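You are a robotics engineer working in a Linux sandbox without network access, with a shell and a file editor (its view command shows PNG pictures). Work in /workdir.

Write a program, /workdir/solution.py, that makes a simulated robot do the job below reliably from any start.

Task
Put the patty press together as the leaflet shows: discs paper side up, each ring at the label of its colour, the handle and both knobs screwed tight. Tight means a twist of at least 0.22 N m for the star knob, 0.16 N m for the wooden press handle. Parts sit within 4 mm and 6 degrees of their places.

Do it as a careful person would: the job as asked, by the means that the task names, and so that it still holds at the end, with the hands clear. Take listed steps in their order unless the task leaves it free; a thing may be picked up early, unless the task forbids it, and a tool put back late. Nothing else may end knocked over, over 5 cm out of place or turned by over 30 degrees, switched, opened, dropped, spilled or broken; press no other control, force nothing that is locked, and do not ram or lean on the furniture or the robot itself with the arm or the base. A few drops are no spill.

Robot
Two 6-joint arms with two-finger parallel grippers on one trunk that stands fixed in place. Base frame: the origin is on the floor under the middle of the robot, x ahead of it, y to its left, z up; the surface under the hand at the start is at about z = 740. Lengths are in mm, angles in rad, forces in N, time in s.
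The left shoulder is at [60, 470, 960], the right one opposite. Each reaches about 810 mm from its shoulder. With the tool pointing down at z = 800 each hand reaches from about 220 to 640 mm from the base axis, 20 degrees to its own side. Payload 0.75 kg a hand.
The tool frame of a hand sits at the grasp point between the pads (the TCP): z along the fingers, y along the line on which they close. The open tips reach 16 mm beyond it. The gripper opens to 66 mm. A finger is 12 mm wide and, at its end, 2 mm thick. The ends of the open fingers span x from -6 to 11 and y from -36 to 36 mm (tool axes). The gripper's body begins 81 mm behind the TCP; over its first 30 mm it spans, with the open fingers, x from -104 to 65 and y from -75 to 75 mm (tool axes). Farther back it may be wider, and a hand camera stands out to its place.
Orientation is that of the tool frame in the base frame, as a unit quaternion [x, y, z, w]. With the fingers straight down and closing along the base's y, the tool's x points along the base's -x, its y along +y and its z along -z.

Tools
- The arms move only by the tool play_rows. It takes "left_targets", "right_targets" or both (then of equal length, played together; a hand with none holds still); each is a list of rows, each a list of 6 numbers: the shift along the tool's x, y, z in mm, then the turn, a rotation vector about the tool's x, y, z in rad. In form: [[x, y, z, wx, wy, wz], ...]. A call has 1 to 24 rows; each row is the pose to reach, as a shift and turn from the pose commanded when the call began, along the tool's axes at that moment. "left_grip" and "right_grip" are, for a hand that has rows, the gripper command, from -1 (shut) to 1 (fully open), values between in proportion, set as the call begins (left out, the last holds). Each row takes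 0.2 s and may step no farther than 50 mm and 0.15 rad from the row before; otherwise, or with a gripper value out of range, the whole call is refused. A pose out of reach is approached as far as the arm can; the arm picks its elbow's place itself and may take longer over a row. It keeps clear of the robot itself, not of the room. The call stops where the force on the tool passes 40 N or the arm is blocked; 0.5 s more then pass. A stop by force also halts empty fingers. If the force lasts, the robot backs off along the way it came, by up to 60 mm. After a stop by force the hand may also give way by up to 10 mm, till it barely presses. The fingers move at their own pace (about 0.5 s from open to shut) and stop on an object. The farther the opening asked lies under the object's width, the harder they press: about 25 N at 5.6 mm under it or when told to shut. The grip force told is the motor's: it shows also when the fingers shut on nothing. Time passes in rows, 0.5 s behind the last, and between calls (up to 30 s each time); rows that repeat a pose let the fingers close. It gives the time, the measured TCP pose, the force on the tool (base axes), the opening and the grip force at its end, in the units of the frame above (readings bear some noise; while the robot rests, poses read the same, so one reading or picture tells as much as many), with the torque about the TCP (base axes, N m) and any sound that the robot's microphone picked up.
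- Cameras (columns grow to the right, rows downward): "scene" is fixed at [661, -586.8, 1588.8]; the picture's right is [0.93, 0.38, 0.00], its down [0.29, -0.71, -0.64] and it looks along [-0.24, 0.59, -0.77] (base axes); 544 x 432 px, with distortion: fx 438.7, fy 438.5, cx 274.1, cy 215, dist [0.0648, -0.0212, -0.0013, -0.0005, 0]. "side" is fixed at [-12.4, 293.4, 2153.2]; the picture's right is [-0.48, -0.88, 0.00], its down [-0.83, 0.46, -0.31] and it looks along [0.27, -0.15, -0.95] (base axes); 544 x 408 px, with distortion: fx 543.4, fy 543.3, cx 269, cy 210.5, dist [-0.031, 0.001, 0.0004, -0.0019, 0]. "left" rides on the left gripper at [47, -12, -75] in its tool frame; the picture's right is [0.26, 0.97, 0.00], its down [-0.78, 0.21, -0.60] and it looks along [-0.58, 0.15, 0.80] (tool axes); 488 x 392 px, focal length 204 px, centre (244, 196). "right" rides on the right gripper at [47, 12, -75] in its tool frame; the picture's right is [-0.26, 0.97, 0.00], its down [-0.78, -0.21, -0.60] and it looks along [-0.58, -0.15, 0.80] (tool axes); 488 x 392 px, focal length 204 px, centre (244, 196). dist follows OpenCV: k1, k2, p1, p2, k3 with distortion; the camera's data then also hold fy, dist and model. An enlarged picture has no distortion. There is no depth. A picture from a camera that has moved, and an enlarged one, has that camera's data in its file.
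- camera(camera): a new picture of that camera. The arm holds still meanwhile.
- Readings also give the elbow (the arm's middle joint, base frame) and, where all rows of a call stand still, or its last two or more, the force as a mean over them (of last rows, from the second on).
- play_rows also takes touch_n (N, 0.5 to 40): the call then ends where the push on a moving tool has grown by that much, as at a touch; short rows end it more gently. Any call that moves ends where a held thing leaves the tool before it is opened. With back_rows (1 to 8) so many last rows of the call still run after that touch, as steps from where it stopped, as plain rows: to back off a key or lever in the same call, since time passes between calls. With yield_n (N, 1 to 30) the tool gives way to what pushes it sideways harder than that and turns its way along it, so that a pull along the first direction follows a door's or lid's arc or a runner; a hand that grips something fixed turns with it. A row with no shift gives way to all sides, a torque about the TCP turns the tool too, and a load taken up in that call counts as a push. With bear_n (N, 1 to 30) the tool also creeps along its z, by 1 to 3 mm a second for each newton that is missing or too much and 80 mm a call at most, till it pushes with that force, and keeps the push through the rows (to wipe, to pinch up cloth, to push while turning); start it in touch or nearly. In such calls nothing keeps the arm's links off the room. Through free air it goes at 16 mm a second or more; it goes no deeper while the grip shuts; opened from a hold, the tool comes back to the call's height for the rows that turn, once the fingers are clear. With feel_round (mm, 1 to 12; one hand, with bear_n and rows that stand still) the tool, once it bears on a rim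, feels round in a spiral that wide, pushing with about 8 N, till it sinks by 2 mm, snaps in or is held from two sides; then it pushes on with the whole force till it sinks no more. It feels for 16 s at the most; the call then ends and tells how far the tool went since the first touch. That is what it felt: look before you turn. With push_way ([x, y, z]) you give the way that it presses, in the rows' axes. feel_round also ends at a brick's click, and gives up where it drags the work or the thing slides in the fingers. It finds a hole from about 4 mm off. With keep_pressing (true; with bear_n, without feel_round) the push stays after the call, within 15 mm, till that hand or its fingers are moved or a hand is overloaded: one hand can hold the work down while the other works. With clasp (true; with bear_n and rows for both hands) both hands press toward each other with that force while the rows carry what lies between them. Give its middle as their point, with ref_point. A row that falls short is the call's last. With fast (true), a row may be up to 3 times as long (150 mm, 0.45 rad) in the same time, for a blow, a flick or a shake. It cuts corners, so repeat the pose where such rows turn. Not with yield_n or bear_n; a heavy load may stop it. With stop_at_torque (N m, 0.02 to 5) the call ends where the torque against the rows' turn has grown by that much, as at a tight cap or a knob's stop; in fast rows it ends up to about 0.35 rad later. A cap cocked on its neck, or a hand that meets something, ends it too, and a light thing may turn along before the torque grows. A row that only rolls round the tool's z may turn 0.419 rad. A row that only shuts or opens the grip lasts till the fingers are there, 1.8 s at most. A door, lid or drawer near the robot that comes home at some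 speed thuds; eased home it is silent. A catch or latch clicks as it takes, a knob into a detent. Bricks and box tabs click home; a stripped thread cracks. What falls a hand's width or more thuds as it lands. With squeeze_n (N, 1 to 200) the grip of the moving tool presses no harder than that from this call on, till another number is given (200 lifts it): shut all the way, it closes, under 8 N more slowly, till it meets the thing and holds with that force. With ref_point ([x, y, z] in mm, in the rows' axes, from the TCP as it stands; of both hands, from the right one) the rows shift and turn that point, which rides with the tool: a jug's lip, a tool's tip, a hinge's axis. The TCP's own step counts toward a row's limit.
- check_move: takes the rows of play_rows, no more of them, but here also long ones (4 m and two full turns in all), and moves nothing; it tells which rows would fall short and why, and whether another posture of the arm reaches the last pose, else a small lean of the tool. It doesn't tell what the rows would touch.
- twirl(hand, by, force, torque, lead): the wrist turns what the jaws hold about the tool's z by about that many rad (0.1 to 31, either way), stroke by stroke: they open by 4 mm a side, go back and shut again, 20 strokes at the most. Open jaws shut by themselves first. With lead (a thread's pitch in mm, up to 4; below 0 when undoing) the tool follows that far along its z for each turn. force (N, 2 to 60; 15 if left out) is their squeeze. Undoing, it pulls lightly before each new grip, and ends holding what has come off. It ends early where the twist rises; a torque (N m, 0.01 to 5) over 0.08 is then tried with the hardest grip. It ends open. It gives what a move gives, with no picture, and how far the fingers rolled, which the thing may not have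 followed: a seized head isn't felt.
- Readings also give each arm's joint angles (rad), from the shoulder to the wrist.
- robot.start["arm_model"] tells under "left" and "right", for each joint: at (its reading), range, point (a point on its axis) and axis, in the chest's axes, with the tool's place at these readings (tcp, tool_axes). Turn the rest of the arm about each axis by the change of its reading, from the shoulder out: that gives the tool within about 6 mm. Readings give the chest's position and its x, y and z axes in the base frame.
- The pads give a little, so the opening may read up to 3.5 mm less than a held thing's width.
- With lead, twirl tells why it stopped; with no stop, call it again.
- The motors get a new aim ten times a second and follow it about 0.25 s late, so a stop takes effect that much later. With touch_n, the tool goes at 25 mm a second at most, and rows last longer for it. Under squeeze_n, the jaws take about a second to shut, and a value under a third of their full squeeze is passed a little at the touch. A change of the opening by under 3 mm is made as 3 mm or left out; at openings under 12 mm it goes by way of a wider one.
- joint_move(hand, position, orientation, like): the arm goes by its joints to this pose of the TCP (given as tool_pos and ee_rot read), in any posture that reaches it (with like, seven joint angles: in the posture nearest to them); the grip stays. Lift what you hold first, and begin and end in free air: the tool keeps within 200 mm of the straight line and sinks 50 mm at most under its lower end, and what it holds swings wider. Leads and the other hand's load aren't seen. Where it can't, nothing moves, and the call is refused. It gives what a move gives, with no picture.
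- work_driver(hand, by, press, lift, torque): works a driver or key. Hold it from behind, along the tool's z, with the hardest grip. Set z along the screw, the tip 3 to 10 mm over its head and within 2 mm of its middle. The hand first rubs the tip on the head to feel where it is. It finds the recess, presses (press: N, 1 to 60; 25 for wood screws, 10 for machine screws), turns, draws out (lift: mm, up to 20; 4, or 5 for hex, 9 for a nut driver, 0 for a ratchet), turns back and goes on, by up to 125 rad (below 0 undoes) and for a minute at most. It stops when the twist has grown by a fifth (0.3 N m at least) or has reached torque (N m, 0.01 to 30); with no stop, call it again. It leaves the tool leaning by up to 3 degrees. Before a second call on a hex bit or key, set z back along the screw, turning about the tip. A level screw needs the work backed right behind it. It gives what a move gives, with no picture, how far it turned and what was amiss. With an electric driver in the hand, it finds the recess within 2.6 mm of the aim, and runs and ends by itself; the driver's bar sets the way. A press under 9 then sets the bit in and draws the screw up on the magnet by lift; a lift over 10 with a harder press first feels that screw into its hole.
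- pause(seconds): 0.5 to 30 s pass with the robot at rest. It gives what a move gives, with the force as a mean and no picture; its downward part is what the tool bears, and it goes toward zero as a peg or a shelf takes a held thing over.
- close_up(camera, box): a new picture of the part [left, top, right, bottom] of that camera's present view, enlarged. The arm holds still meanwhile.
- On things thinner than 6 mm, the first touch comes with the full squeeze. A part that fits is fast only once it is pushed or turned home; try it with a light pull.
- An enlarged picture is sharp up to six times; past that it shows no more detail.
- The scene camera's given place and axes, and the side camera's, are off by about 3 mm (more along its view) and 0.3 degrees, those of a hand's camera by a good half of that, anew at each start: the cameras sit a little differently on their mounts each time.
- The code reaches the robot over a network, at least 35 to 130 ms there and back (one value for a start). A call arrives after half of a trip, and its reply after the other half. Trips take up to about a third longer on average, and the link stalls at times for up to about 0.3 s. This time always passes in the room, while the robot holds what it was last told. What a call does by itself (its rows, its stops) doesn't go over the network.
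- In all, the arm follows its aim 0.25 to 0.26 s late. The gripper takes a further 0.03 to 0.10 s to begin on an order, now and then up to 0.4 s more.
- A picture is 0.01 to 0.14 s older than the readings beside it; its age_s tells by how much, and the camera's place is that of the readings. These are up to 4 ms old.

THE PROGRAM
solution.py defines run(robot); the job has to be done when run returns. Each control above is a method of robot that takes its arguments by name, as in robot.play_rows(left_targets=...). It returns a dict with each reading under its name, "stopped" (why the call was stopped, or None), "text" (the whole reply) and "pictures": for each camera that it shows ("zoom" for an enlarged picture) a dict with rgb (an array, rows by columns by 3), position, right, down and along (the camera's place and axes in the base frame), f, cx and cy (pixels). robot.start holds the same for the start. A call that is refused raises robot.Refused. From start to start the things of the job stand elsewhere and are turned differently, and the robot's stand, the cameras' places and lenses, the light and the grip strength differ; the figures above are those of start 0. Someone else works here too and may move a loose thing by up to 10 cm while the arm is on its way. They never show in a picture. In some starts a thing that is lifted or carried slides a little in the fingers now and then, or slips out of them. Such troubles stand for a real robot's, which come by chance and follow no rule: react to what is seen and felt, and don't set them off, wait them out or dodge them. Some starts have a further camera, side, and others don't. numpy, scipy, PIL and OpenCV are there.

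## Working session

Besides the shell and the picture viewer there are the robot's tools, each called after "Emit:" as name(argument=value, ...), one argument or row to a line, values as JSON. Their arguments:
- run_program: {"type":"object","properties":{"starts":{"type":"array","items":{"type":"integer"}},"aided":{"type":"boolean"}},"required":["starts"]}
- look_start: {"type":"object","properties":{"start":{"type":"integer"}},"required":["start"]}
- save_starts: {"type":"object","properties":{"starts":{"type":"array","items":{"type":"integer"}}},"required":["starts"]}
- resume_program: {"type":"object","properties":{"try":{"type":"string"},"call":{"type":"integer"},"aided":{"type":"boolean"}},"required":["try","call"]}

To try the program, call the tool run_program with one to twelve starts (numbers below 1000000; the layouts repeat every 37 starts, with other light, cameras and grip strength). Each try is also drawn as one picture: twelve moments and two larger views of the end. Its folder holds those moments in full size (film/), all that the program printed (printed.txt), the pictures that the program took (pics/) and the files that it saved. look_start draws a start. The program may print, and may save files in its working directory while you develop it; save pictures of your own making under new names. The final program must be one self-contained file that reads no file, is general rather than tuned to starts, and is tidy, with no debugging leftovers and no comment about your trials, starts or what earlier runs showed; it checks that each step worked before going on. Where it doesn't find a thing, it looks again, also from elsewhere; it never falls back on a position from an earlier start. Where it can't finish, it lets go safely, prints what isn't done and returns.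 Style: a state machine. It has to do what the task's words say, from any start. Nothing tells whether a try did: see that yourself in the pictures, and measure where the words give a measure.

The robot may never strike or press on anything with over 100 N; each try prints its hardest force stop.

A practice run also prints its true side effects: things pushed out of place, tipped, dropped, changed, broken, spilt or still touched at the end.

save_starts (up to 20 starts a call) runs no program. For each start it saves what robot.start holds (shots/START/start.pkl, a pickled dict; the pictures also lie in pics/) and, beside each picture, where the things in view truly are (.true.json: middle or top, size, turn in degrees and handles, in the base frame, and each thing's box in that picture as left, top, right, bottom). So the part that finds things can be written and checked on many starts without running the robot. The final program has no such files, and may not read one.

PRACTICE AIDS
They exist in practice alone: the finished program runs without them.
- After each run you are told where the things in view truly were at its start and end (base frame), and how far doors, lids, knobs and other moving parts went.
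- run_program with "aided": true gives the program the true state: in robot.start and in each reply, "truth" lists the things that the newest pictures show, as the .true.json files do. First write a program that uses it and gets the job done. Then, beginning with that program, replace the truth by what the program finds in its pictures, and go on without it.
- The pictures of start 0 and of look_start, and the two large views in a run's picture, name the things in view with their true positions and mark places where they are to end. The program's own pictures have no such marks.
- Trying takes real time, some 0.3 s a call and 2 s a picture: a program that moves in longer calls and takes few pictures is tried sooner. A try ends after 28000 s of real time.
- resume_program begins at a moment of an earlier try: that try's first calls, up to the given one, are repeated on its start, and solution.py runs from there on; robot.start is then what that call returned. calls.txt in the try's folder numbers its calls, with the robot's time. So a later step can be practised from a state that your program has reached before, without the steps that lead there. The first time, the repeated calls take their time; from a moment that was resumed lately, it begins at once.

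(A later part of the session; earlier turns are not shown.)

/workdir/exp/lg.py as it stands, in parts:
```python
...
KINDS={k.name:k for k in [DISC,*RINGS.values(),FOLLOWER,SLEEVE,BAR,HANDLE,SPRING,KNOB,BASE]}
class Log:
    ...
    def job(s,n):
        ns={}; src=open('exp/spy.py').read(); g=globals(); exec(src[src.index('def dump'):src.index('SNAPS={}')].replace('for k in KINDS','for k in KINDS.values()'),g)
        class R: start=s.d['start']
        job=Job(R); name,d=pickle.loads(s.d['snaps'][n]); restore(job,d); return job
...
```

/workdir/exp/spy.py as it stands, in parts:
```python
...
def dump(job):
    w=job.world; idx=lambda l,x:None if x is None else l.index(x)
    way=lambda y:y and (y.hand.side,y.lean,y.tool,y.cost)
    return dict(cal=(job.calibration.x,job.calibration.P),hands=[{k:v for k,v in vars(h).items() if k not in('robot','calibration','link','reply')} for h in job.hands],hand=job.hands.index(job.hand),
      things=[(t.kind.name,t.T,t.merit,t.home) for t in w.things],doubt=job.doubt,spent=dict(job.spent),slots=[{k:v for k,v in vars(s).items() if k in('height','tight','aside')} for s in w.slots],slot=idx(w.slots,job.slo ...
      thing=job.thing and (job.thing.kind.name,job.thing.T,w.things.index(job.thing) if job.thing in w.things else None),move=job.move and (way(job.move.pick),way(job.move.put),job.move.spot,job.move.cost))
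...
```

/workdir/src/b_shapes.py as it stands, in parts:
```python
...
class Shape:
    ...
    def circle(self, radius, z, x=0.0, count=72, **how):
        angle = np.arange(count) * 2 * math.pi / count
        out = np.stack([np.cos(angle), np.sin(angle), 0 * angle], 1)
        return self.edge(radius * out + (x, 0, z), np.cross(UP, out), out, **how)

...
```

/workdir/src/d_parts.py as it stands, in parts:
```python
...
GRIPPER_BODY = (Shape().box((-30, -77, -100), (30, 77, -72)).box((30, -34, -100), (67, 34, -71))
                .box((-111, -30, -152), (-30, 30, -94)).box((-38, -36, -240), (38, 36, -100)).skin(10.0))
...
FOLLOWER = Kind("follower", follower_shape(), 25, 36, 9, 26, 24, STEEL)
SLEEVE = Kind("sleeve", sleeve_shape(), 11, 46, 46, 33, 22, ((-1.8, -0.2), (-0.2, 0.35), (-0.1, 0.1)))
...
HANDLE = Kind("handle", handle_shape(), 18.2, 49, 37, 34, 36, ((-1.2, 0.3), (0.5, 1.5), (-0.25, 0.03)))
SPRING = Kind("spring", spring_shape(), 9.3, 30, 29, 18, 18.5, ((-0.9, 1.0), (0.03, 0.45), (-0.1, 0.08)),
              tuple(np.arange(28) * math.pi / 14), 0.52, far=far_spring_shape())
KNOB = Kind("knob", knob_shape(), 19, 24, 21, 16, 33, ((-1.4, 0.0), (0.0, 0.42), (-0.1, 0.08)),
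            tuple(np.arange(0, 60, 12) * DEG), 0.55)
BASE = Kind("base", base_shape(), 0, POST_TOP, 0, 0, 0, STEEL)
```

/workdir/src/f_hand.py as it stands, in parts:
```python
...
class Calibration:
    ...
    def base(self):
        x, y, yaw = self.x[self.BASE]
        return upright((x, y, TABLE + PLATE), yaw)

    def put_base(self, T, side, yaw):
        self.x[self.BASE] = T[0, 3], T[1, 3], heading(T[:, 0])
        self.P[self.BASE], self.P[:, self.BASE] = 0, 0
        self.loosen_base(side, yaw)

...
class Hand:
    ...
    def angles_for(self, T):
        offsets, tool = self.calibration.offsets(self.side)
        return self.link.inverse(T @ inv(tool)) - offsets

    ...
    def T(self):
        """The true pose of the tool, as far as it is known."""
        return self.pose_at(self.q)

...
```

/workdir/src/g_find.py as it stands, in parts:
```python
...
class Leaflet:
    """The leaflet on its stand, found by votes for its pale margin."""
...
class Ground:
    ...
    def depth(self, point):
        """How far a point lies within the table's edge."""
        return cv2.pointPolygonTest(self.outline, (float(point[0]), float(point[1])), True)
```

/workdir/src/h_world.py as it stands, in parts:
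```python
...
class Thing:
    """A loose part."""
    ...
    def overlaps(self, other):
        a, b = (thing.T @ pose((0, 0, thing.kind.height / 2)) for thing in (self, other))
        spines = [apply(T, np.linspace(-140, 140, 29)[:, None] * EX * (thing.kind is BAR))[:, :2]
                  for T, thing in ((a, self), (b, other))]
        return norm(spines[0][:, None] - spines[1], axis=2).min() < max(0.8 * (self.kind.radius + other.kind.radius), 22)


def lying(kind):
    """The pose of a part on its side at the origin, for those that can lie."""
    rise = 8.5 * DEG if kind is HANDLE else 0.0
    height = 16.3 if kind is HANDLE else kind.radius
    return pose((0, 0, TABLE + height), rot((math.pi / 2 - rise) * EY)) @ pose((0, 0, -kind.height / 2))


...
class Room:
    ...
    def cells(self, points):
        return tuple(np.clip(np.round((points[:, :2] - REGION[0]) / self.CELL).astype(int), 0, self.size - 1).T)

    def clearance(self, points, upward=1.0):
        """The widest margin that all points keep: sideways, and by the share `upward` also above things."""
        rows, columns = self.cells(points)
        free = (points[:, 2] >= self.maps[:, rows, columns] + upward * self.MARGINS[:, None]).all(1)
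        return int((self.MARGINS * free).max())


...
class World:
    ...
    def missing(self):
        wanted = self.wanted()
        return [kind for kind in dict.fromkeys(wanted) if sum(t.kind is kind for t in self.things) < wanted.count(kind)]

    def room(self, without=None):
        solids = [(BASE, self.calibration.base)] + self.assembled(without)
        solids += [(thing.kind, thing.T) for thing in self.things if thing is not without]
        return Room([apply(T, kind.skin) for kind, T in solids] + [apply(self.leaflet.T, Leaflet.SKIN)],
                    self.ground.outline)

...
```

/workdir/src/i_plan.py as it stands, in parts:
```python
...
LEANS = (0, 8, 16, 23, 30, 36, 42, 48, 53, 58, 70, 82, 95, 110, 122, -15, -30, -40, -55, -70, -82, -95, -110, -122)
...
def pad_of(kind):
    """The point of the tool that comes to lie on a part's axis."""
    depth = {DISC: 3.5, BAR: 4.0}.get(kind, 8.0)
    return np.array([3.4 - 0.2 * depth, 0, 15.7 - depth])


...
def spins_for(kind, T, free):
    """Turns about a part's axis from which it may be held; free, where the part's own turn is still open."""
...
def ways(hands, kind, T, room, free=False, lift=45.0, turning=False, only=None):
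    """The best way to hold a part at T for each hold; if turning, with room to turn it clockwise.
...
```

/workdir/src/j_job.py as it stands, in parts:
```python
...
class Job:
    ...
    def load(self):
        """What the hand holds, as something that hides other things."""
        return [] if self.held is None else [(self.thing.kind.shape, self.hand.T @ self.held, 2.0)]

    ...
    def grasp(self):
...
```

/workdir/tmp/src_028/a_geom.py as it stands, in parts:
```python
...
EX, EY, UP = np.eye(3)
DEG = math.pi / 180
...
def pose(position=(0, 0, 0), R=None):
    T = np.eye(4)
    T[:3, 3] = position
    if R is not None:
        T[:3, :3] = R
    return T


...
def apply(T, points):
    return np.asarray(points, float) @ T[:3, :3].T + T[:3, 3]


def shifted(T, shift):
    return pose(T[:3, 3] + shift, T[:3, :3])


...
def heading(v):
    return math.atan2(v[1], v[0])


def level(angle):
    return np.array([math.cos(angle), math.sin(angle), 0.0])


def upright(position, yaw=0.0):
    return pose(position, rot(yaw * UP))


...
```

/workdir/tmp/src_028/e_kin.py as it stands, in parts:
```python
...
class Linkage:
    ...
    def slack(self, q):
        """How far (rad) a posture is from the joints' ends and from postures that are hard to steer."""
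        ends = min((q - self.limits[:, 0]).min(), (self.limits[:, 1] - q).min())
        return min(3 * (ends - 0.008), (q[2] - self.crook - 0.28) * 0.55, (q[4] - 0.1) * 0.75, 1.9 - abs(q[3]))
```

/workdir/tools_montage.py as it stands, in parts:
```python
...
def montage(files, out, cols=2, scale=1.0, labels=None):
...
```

```bash
cd /workdir && cat > exp/t59.py <<'E'
from lg import *
np.set_printoptions(precision=0)
for run,n in (('028_start10',943),('028_start15',1138)):
    L=Log(run); job=L.job(n); w=job.world; slot=next(s for s in w.slots if not s.done); th=next(t for t in w.things if t.kind is slot.kind); room=w.room(th); kind=th.kind
    pad=pad_of(kind); base=spins_for(kind,th.T,False); res=[]
    for h in job.hands:
        for lean in LEANS:
            for sp in base:
              for r in ([0] if th.stands else [-25,0,25]):
                tool=th.T@upright((0,0,0),sp+r*DEG)@grasp(kind,lean); sl=min(h.link.slack(h.angles_for(T)) for T in (tool,shifted(tool,45*UP)))
                if sl<-.08 or tool[2,2]>-.5: continue
                P=apply(tool,GRIPPER_BODY); pen=room.maps[0][room.cells(P)]-P[:,2]; i=pen.argmax()
                res.append((pen[i],h.side[0],lean,int(heading(tool[:,0])/DEG),r,'slack %.2f'%sl,'tool pt',GRIPPER_BODY[i],'at',P[i],(pen>0).sum()))
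    for r in sorted(res,key=lambda r:r[0])[:14]: print('%.0f'%r[0],*r[1:])
E
./py exp/t59.py
```

```text
-34 l 36 119 0 slack 0.13 tool pt [ 10. -77. -72.] at [500.  28. 833.] 0
-3 r -40 29 0 slack -0.04 tool pt [-75.  20. -94.] at [496. -59. 802.] 0
3 r -40 44 0 slack 0.03 tool pt [-84. -10. -94.] at [494. -65. 796.] 4
4 r 42 -150 0 slack -0.01 tool pt [ 67. -24. -81.] at [512. -55. 795.] 1
4 r 42 -135 0 slack 0.07 tool pt [ 67.   5. -81.] at [514. -53. 795.] 1
15 r 48 -150 0 slack 0.17 tool pt [ 67. -34. -81.] at [516. -64. 784.] 12
15 r 48 -135 0 slack 0.15 tool pt [ 67.   5. -81.] at [513. -54. 784.] 11
22 r 48 -120 0 slack 0.11 tool pt [ 67.  34. -71.] at [513. -51. 777.] 9
22 l -30 -44 0 slack 0.06 tool pt [-57.  20. -94.] at [507.  78. 832.] 1
25 r 53 -150 0 slack 0.14 tool pt [ 67. -34. -81.] at [515. -64. 774.] 28
25 r 53 -135 0 slack 0.03 tool pt [ 67.   5. -81.] at [512. -54. 774.] 23
26 l -40 -60 0 slack 0.21 tool pt [-30.  48. -91.] at [508.  72. 828.] 2
27 l 42 119 0 slack 0.22 tool pt [ 30. -48. -91.] at [508.  71. 827.] 2
27 l -30 -30 0 slack 0.04 tool pt [-66. -10. -94.] at [504.  84. 827.] 3
-48 r -95 15 25 slack 0.31 tool pt [-30.  77. -72.] at [ 621. -463.  788.] 0
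-41 r 95 -164 25 slack 0.29 tool pt [-30.  67. -72.] at [ 632. -325.  863.] 0
-36 r 110 -171 25 slack 0.48 tool pt [ 30. -77. -72.] at [ 607. -463.  776.] 0
-34 r -110 8 25 slack 0.48 tool pt [-30.  77. -72.] at [ 604. -463.  774.] 0
5 r -110 17 0 slack 0.20 tool pt [ -48.  -30. -123.] at [ 521. -357.  849.] 5
10 r -122 1 25 slack 0.37 tool pt [ -30.  -77. -100.] at [ 526. -346.  844.] 1
26 r 122 -178 25 slack 0.37 tool pt [ 67.  34. -71.] at [ 528. -368.  786.] 1
41 r -95 20 -25 slack 0.39 tool pt [ 67.  -5. -71.] at [ 663. -300.  840.] 40
50 r 110 -162 0 slack 0.23 tool pt [ 67.  34. -81.] at [ 526. -351.  804.] 10
50 r -110 27 -25 slack 0.33 tool pt [-66. -10. -94.] at [ 518. -348.  804.] 25
51 r -122 17 0 slack 0.01 tool pt [-48. -30. -94.] at [ 523. -356.  803.] 29
61 r -122 34 -25 slack 0.22 tool pt [-48. -10. -94.] at [ 523. -352.  793.] 92
61 r 110 -152 -25 slack 0.34 tool pt [ 67.  15. -81.] at [ 526. -346.  793.] 33
76 r 95 -159 -25 slack 0.38 tool pt [-111.   20.  -94.] at [ 696. -264.  864.] 93
```

```bash
cd /workdir && cat > exp/t60.py <<'E'
from lg import *
import re,glob
W={}
for r in glob.glob('runs/028_start*')+['runs/026_start%d'%s for s in(0,1,2,7,8)]:
    r=r[5:]; L=Log(r); ns=sorted(L.d['snaps']); 
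    try: job=L.job(ns[1])
    except Exception as e: print(r,e); continue
    w=job.world
    for k in w.missing():
        for n in ns:
            c=[t for t in L.job(n).world.things if t.kind is k and not any(t.overlaps(o) for o in w.things) and w.ground.depth(t.middle)>10]
            if c: w.things.append(c[0]); break
    W[int(r[9:])]=dict(start={k:v for k,v in L.d['start'].items() if k!='truth'},base=w.calibration.base,leaflet=w.leaflet.T,outline=w.ground.outline,things=[(t.kind.name,t.T) for t in w.things]); print(r,[k.name for k in w.missing()],end='; ')
pickle.dump(W,open('tmp/worlds.pkl','wb'))
ims=[]
for n,d in sorted(W.items()):
    im=np.full((330,560,3),255,np.uint8); P=lambda p:(int(280-p[1]*.45),int(330-(p[0]-150)*.45))
    cv2.polylines(im,[np.array([P(p) for p in d['outline']])],True,(200,120,0),1)
    for p in apply(d['leaflet'],Leaflet.SKIN)[::23]: cv2.circle(im,P(p),0,(190,190,190),-1)
    for p in apply(d['base'],BASE.skin)[::5]: cv2.circle(im,P(p),0,(0,0,0),-1)
    for name,T in d['things']:
        col=dict(handle=(0,60,160),sleeve=(0,0,0),spring=(200,0,200),knob=(0,130,0),follower=(255,0,0),disc=(0,180,255),bar=(120,120,120)).get(name,(0,0,255))
        for p in apply(T,KINDS[name].skin)[::2]: cv2.circle(im,P(p),0,col,-1)
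    ims.append(im)
montage(ims,'tmp/m.png',4,.7,[str(n) for n in sorted(W)])
E
./py exp/t60.py
```

```text
028_start14 []; 028_start15 []; 028_start5 []; 028_start3 []; 028_start9 []; 028_start16 []; 028_start11 []; 028_start12 []; 028_start6 []; 028_start10 []; 028_start4 []; 028_start13 []; 026_start0 []; 026_start1 []; 026_start2 []; 026_start7 []; 026_start8 []; 
```

View /workdir/tmp/m.png

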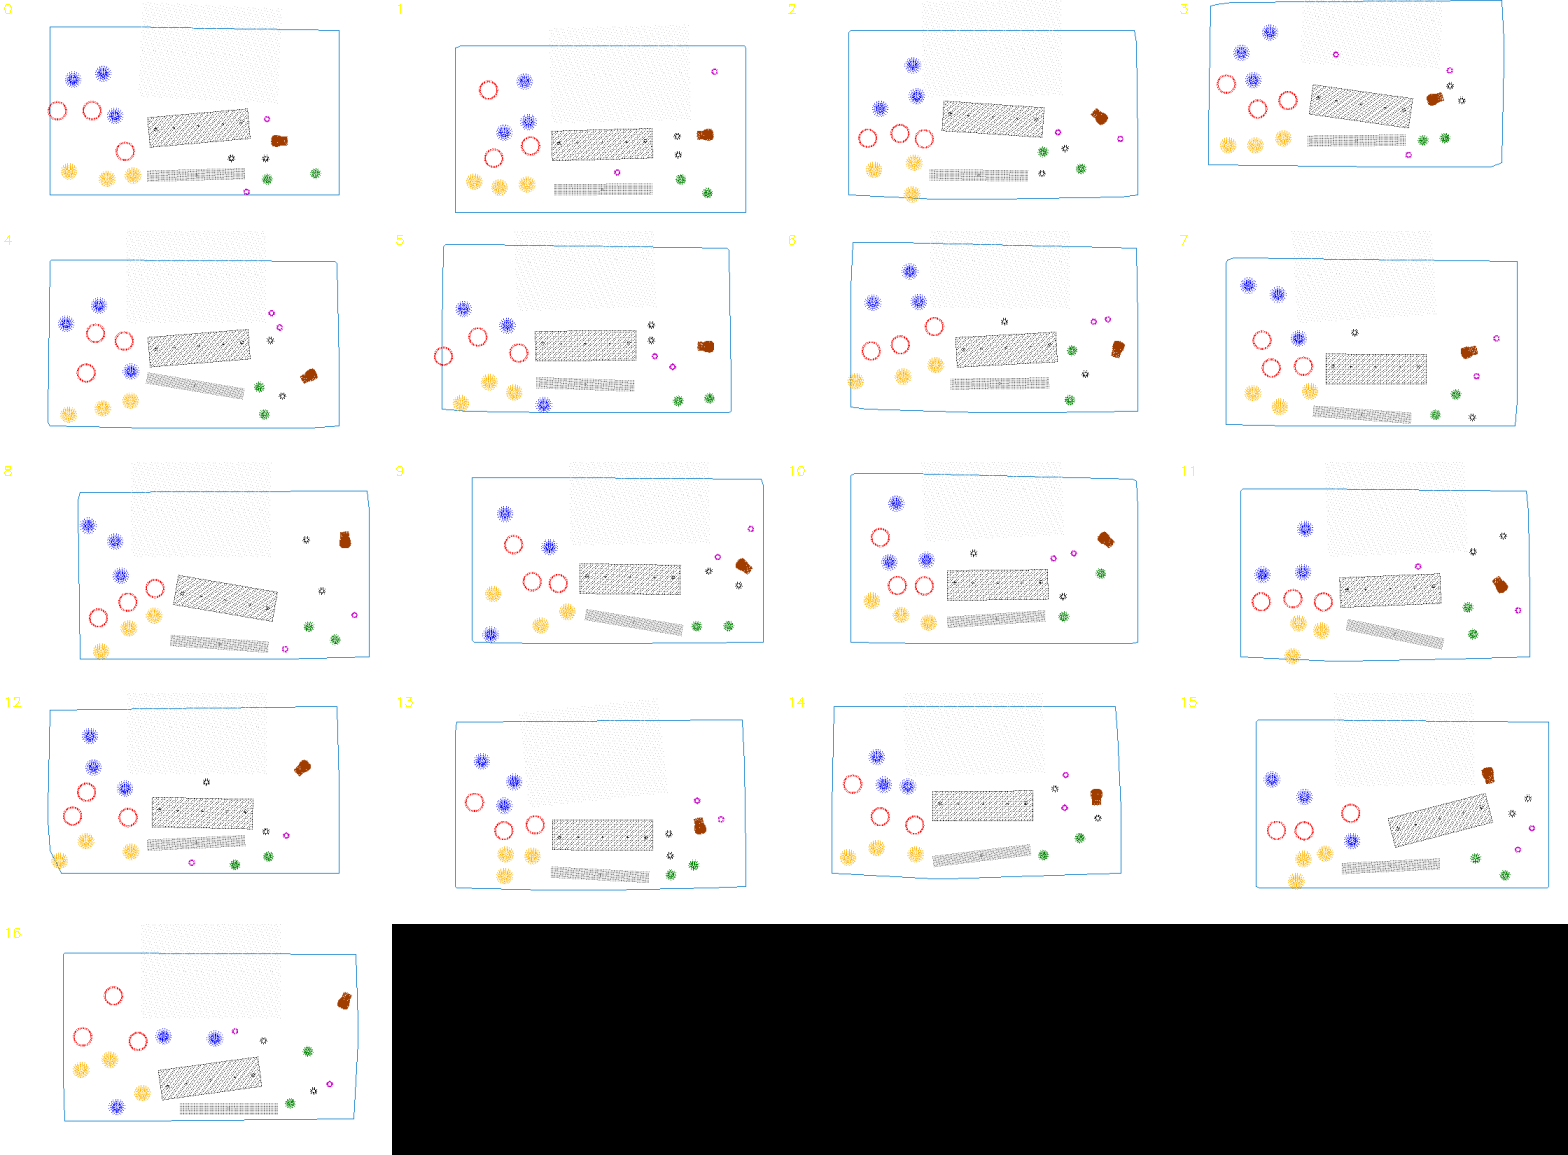

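```bash
cd /workdir && cat > exp/bench.py <<'E'
from lg import *
W=pickle.load(open('tmp/worlds.pkl','rb'))
def world(n):
    d=W[n]
    class R: start=d['start']
    job=Job(R); w=job.world; job.calibration.put_base(d['base'],1,.01); w.has_base=True; w.leaflet.T=d['leaflet']; w.ground.outline=d['outline']
    w.things=[Thing(KINDS[k],T) for k,T in d['things']]; return job
def advance(job,kind):
    w=job.world
    for s in w.slots:
        if s.kind is kind: return s
        s.height=s.seat; w.things=[t for t in w.things if t.kind is not s.kind]
def samples(n,kind,count,rng,strip=True):
    job=world(n); w=job.world; room=w.room(); out=[]; B=job.calibration.base[:3,3]
    rim=np.array([level(a) for a in np.arange(0,6.28,.3)])
    for _ in range(4000):
        p=np.array([B[0]+rng.uniform(40,190),B[1]+rng.uniform(-260,260),740])
        r=27 if kind is HANDLE else kind.radius
        if room.clearance(np.vstack([p+(r+4)*rim,p]),0)>=22 and p[0]<w.leaflet.T[0,3]+40 and p[0]<660:
            out.append(upright((*p[:2],0),rng.uniform(0,6.28))@(lying(kind) if kind is HANDLE else pose((0,0,740))))
            if len(out)==count: break
    return out
E
cat > exp/t61.py <<'E'
from bench import *
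rng=np.random.default_rng(0)
for kind in (FOLLOWER,SLEEVE,HANDLE,SPRING,KNOB):
    res=[]
    for n in sorted(W):
        for T in samples(n,kind,3,rng):
            c=[]
            for late in (0,1):
                job=world(n)
                if late: advance(job,kind)
                c.append(min([v.cost for v in ways(job.hands,kind,T,job.world.room()).values()],default=99))
            res.append(c)
    res=np.array(res); print(kind.name,len(res),'blocked early %.2f late %.2f both %.2f | >7: early %.2f late %.2f'%(*(res==99).mean(0),(res.min(1)==99).mean(),*(res>7).mean(0)),flush=True)
E
time ./py exp/t61.py
```

```text
follower 33 blocked early 0.00 late 0.00 both 0.00 | >7: early 0.00 late 0.00
sleeve 42 blocked early 0.00 late 0.00 both 0.00 | >7: early 0.02 late 0.00
handle 28 blocked early 0.07 late 0.07 both 0.07 | >7: early 0.07 late 0.07
spring 42 blocked early 0.07 late 0.07 both 0.02 | >7: early 0.07 late 0.10
knob 36 blocked early 0.03 late 0.08 both 0.03 | >7: early 0.03 late 0.08
real	0m27.638s
user	0m26.956s
sys	0m0.880s
```

```bash
cd /workdir && ls && wc -l src/*.py && cat mk && cat src/a_geom.py src/b_shapes.py
```

```text
__pycache__
brief
dev.py
exp
mk
mkexp
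pics
py
runs
shots
solution.py
src
start0
sub.py
tmp
tools_montage.py
   112 src/a_geom.py
   113 src/b_shapes.py
   174 src/c_fit.py
   196 src/d_parts.py
    56 src/e_kin.py
   316 src/f_hand.py
   127 src/g_find.py
   306 src/h_world.py
   263 src/i_plan.py
   481 src/j_job.py
  2144 total
#!/bin/bash
# mk            -> final file;  mk spy [extra files] -> with logging;  mk resume RUN CALL [extra files]
cd /workdir; cat src/[a-y]_*.py > solution.py
if [ "$1" = spy ]; then shift; cat exp/spy.py "$@" >> solution.py; fi
if [ "$1" = resume ]; then cat exp/spy.py "${@:4}" >> solution.py
python3 - "$2" "$3" >> solution.py <<'P'
import pickle,sys
L=pickle.load(open('runs/'+sys.argv[1]+'/log.pkl','rb')); n=int(sys.argv[2])
print('RESUME=pickle.loads(%r)'%pickle.dumps((L['snaps'][n],{k:v for k,v in L['start'].items() if k!='truth'},n)))
P
fi
python3 -m py_compile solution.py
import functools
import math
from collections import Counter
from dataclasses import dataclass
from enum import Enum, auto

import cv2
import numpy as np
from scipy.spatial.transform import Rotation

# ---------------------------------------------------------------------------
# Poses: 4 x 4 matrices, in mm
# ---------------------------------------------------------------------------

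EX, EY, UP = np.eye(3)
DEG = math.pi / 180
norm = np.linalg.norm


def unit(v):
    return v / np.maximum(norm(v, axis=-1, keepdims=True), 1e-12)


def rot(vector):
    return cv2.Rodrigues(np.asarray(vector, float))[0]


def rotvec(R):
    return Rotation.from_matrix(R).as_rotvec()


def pose(position=(0, 0, 0), R=None):
    T = np.eye(4)
    T[:3, 3] = position
    if R is not None:
        T[:3, :3] = R
    return T


def inv(T):
    return pose(-T[:3, :3].T @ T[:3, 3], T[:3, :3].T)


def apply(T, points):
    return np.asarray(points, float) @ T[:3, :3].T + T[:3, 3]


def shifted(T, shift):
    return pose(T[:3, 3] + shift, T[:3, :3])


def turned(T, vector, pivot):
    R = rot(vector)
    return pose(pivot + R @ (T[:3, 3] - pivot), R @ T[:3, :3])


def change(A, B):
    """The shift and the turn, as six numbers, that take pose A to pose B."""
    return np.r_[B[:3, 3] - A[:3, 3], rotvec(B[:3, :3] @ A[:3, :3].T)]


def changed(T, step):
    return pose(T[:3, 3] + step[:3], rot(step[3:]) @ T[:3, :3])


def between(A, B, share):
    return changed(A, share * change(A, B))


def apart(A, B):
    """Distance and angle between two poses."""
    return norm(change(A, B).reshape(2, 3), axis=1)


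def lever(arm):
    """Maps a small shift and turn of a body at one point to those at a point that lies at arm from it."""
    M = np.eye(6)
    M[:3, 3:] = np.cross(arm, np.eye(3))
    return M


def scatter(side, height, tilt, yaw):
    """A covariance of shift and turn from its standard deviations."""
    return np.diag(np.square([side, side, height, tilt, tilt, yaw]))


def swing(a, b):
    """The smallest turn that takes direction a to direction b."""
    axis = np.cross(a, b)
    return unit(axis) * math.atan2(norm(axis), a @ b)


def wrap(angle):
    return (angle + math.pi) % (2 * math.pi) - math.pi


def heading(v):
    return math.atan2(v[1], v[0])


def level(angle):
    return np.array([math.cos(angle), math.sin(angle), 0.0])


def upright(position, yaw=0.0):
    return pose(position, rot(yaw * UP))


def pointing(yaw, lean=0.0):
    """Tool axes with the camera looking toward yaw and the fingers leaning out that way."""
    return rot(yaw * UP) @ rot(-lean * EY) @ np.diag([-1.0, 1.0, -1.0])


# ---------------------------------------------------------------------------
# Shapes: solids that hide things, and edges that pictures show
# ---------------------------------------------------------------------------

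class Shape:
    def __init__(self):
        self.tubes, self.boxes, self.wires, self.flanks, self.rows = [], [], [], [], []

    def edge(self, points, tangents, across, tint=None, weight=1.0):
        """Edge points; tint is the change of colour that is expected along `across`."""
        points = np.asarray(points, float)
        parts = [points, tangents, across, (0, 0, 0) if tint is None else tint]
        self.rows.append(np.hstack([np.broadcast_to(p, points.shape) for p in parts]
                                   + [np.full((len(points), 1), weight)]))
        return self

    def line(self, a, b, across, spacing=3.0, **how):
        a, b = np.array(a, float), np.array(b, float)
        count = max(2, int(norm(b - a) / spacing))
        share = (np.arange(count)[:, None] + 1) / (count + 1)
        return self.edge(a + share * (b - a), unit(b - a), across, **how)

    def rectangle(self, x0, x1, y0, y1, z, **how):
        self.line((x0, y0, z), (x1, y0, z), -EY, **how).line((x0, y1, z), (x1, y1, z), EY, **how)
        return self.line((x0, y0, z), (x0, y1, z), -EX, **how).line((x1, y0, z), (x1, y1, z), EX, **how)

    def circle(self, radius, z, x=0.0, count=72, **how):
        angle = np.arange(count) * 2 * math.pi / count
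        out = np.stack([np.cos(angle), np.sin(angle), 0 * angle], 1)
        return self.edge(radius * out + (x, 0, z), np.cross(UP, out), out, **how)

    def flank(self, r0, z0, r1, z1, x=0.0, spacing=2.0, tint=(0, 0, 0), weight=1.0):
        """The outline of a cone or cylinder, which depends on where it is seen from."""
        count = max(1, int(math.hypot(z1 - z0, r1 - r0) / spacing))
        for share in (np.arange(count) + 0.5) / count:
            self.flanks.append((x, r0 + share * (r1 - r0), z0 + share * (z1 - z0),
                                (r1 - r0) / (z1 - z0), *tint, weight))
        return self

    def tube(self, inner, outer, z0, z1, x=0.0):
        self.tubes.append((x, inner, outer, z0, z1))
        return self

    def box(self, low, high):
        self.boxes.append((np.array(low, float), np.array(high, float)))
        return self

    def wire(self, path, radius, twist):
        """A six-sided wire along a path; returns the corners of its section at each point."""
        normal, angles, corners = np.cross(path[1] - path[0], UP), twist + np.arange(6)[:, None] * 60 * DEG, []
        for point, tangent in zip(path, unit(np.gradient(path, axis=0))):
            normal = unit(normal - tangent * (normal @ tangent))
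            corners.append(point + radius * (np.cos(angles) * normal + np.sin(angles) * np.cross(tangent, normal)))
        self.wires.append((np.vstack(np.linspace(path[:-1], path[1:], 3, endpoint=False)), radius, np.vstack(corners)))
        return np.array(corners)

    def edges(self, eye):
        """Rows of point, tangent, across, tint and weight, as seen from eye."""
        rows = list(self.rows)
        if self.flanks:
            flanks = np.array(self.flanks)
            x, radius, z, slope = flanks.T[:4]
            middle = np.stack([x, 0 * x, z], 1)
            sight = eye - middle
            cosine = (radius + slope * sight[:, 2]) / np.maximum(norm(sight[:, :2], axis=1), 1e-6)
            for sign in (1, -1):
                angle = np.arctan2(sight[:, 1], sight[:, 0]) + sign * np.arccos(np.clip(cosine, -1, 1))
                out = np.stack([np.cos(angle), np.sin(angle), 0 * angle], 1)
                rows.append(np.hstack([middle + radius[:, None] * out, unit(slope[:, None] * out + UP),
                                       out, flanks[:, 4:]])[np.abs(cosine) < 0.95])
        return np.vstack(rows)

    def hides(self, points, eye, margin=-0.3):
        """Which points lie behind the shape, grown by margin (all in its own frame)."""
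        ray = eye - points
        ray = np.where(np.abs(ray) < 1e-9, 1e-9, ray)
        hidden = np.zeros(len(points), bool)
        for low, high in self.boxes:
            a, b = (low - margin - points) / ray, (high + margin - points) / ray
            hidden |= np.minimum(np.maximum(a, b).min(1), 1) > np.maximum(np.minimum(a, b).max(1), 0)
        for core, radius, _ in self.wires:
            ahead = unit(ray) @ core.T - (unit(ray) * points).sum(1, keepdims=True)
            square = (points ** 2).sum(1, keepdims=True) - 2 * points @ core.T + (core ** 2).sum(1)
            hidden |= ((ahead > 0) & (square - ahead ** 2 < (radius + 0.15 + margin) ** 2)).any(1)
        square = (ray[:, :2] ** 2).sum(1)
        for x, inner, outer, z0, z1 in self.tubes:
            off = points[:, :2] - (x, 0)
            nearest = -(off * ray[:, :2]).sum(1) / square
            miss = (off ** 2).sum(1) - nearest ** 2 * square
            half = np.sqrt(np.maximum((outer + margin) ** 2 - miss, 0) / square)
            bore = np.sqrt(np.maximum(max(inner - margin, 0) ** 2 * (inner > 0) - miss, 0) / square)
            a, b = (z0 - margin - points[:, 2]) / ray[:, 2], (z1 + margin - points[:, 2]) / ray[:, 2]
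            enter = np.maximum(np.maximum(np.minimum(a, b), nearest - half), 0)
            leave = np.minimum(np.minimum(np.maximum(a, b), nearest + half), 1)
            hidden |= (leave > enter) & ((enter < nearest - bore) | (leave > nearest + bore))
        return hidden

    def skin(self, spacing):
        """Points all over the surface."""
        def steps(low, high):
            return np.linspace(low, high, max(2, math.ceil((high - low) / spacing) + 1))

        points = [corners for _, _, corners in self.wires]
        for low, high in self.boxes:
            grid = np.stack(np.meshgrid(*map(steps, low, high)), -1).reshape(-1, 3)
            points.append(grid[((grid == low) | (grid == high)).any(1)])
        for x, inner, outer, z0, z1 in self.tubes:
            ends = [(radius, z) for radius in steps(inner, outer)[:-1] for z in (z0, z1)]
            for radius, z in ends + [(outer, z) for z in steps(z0, z1)]:
                angle = steps(0, 2 * math.pi * radius)[1:] / max(radius, 1e-6)
                points.append(np.stack([x + radius * np.cos(angle), radius * np.sin(angle), z + 0 * angle], 1))
        return np.vstack(points)
```

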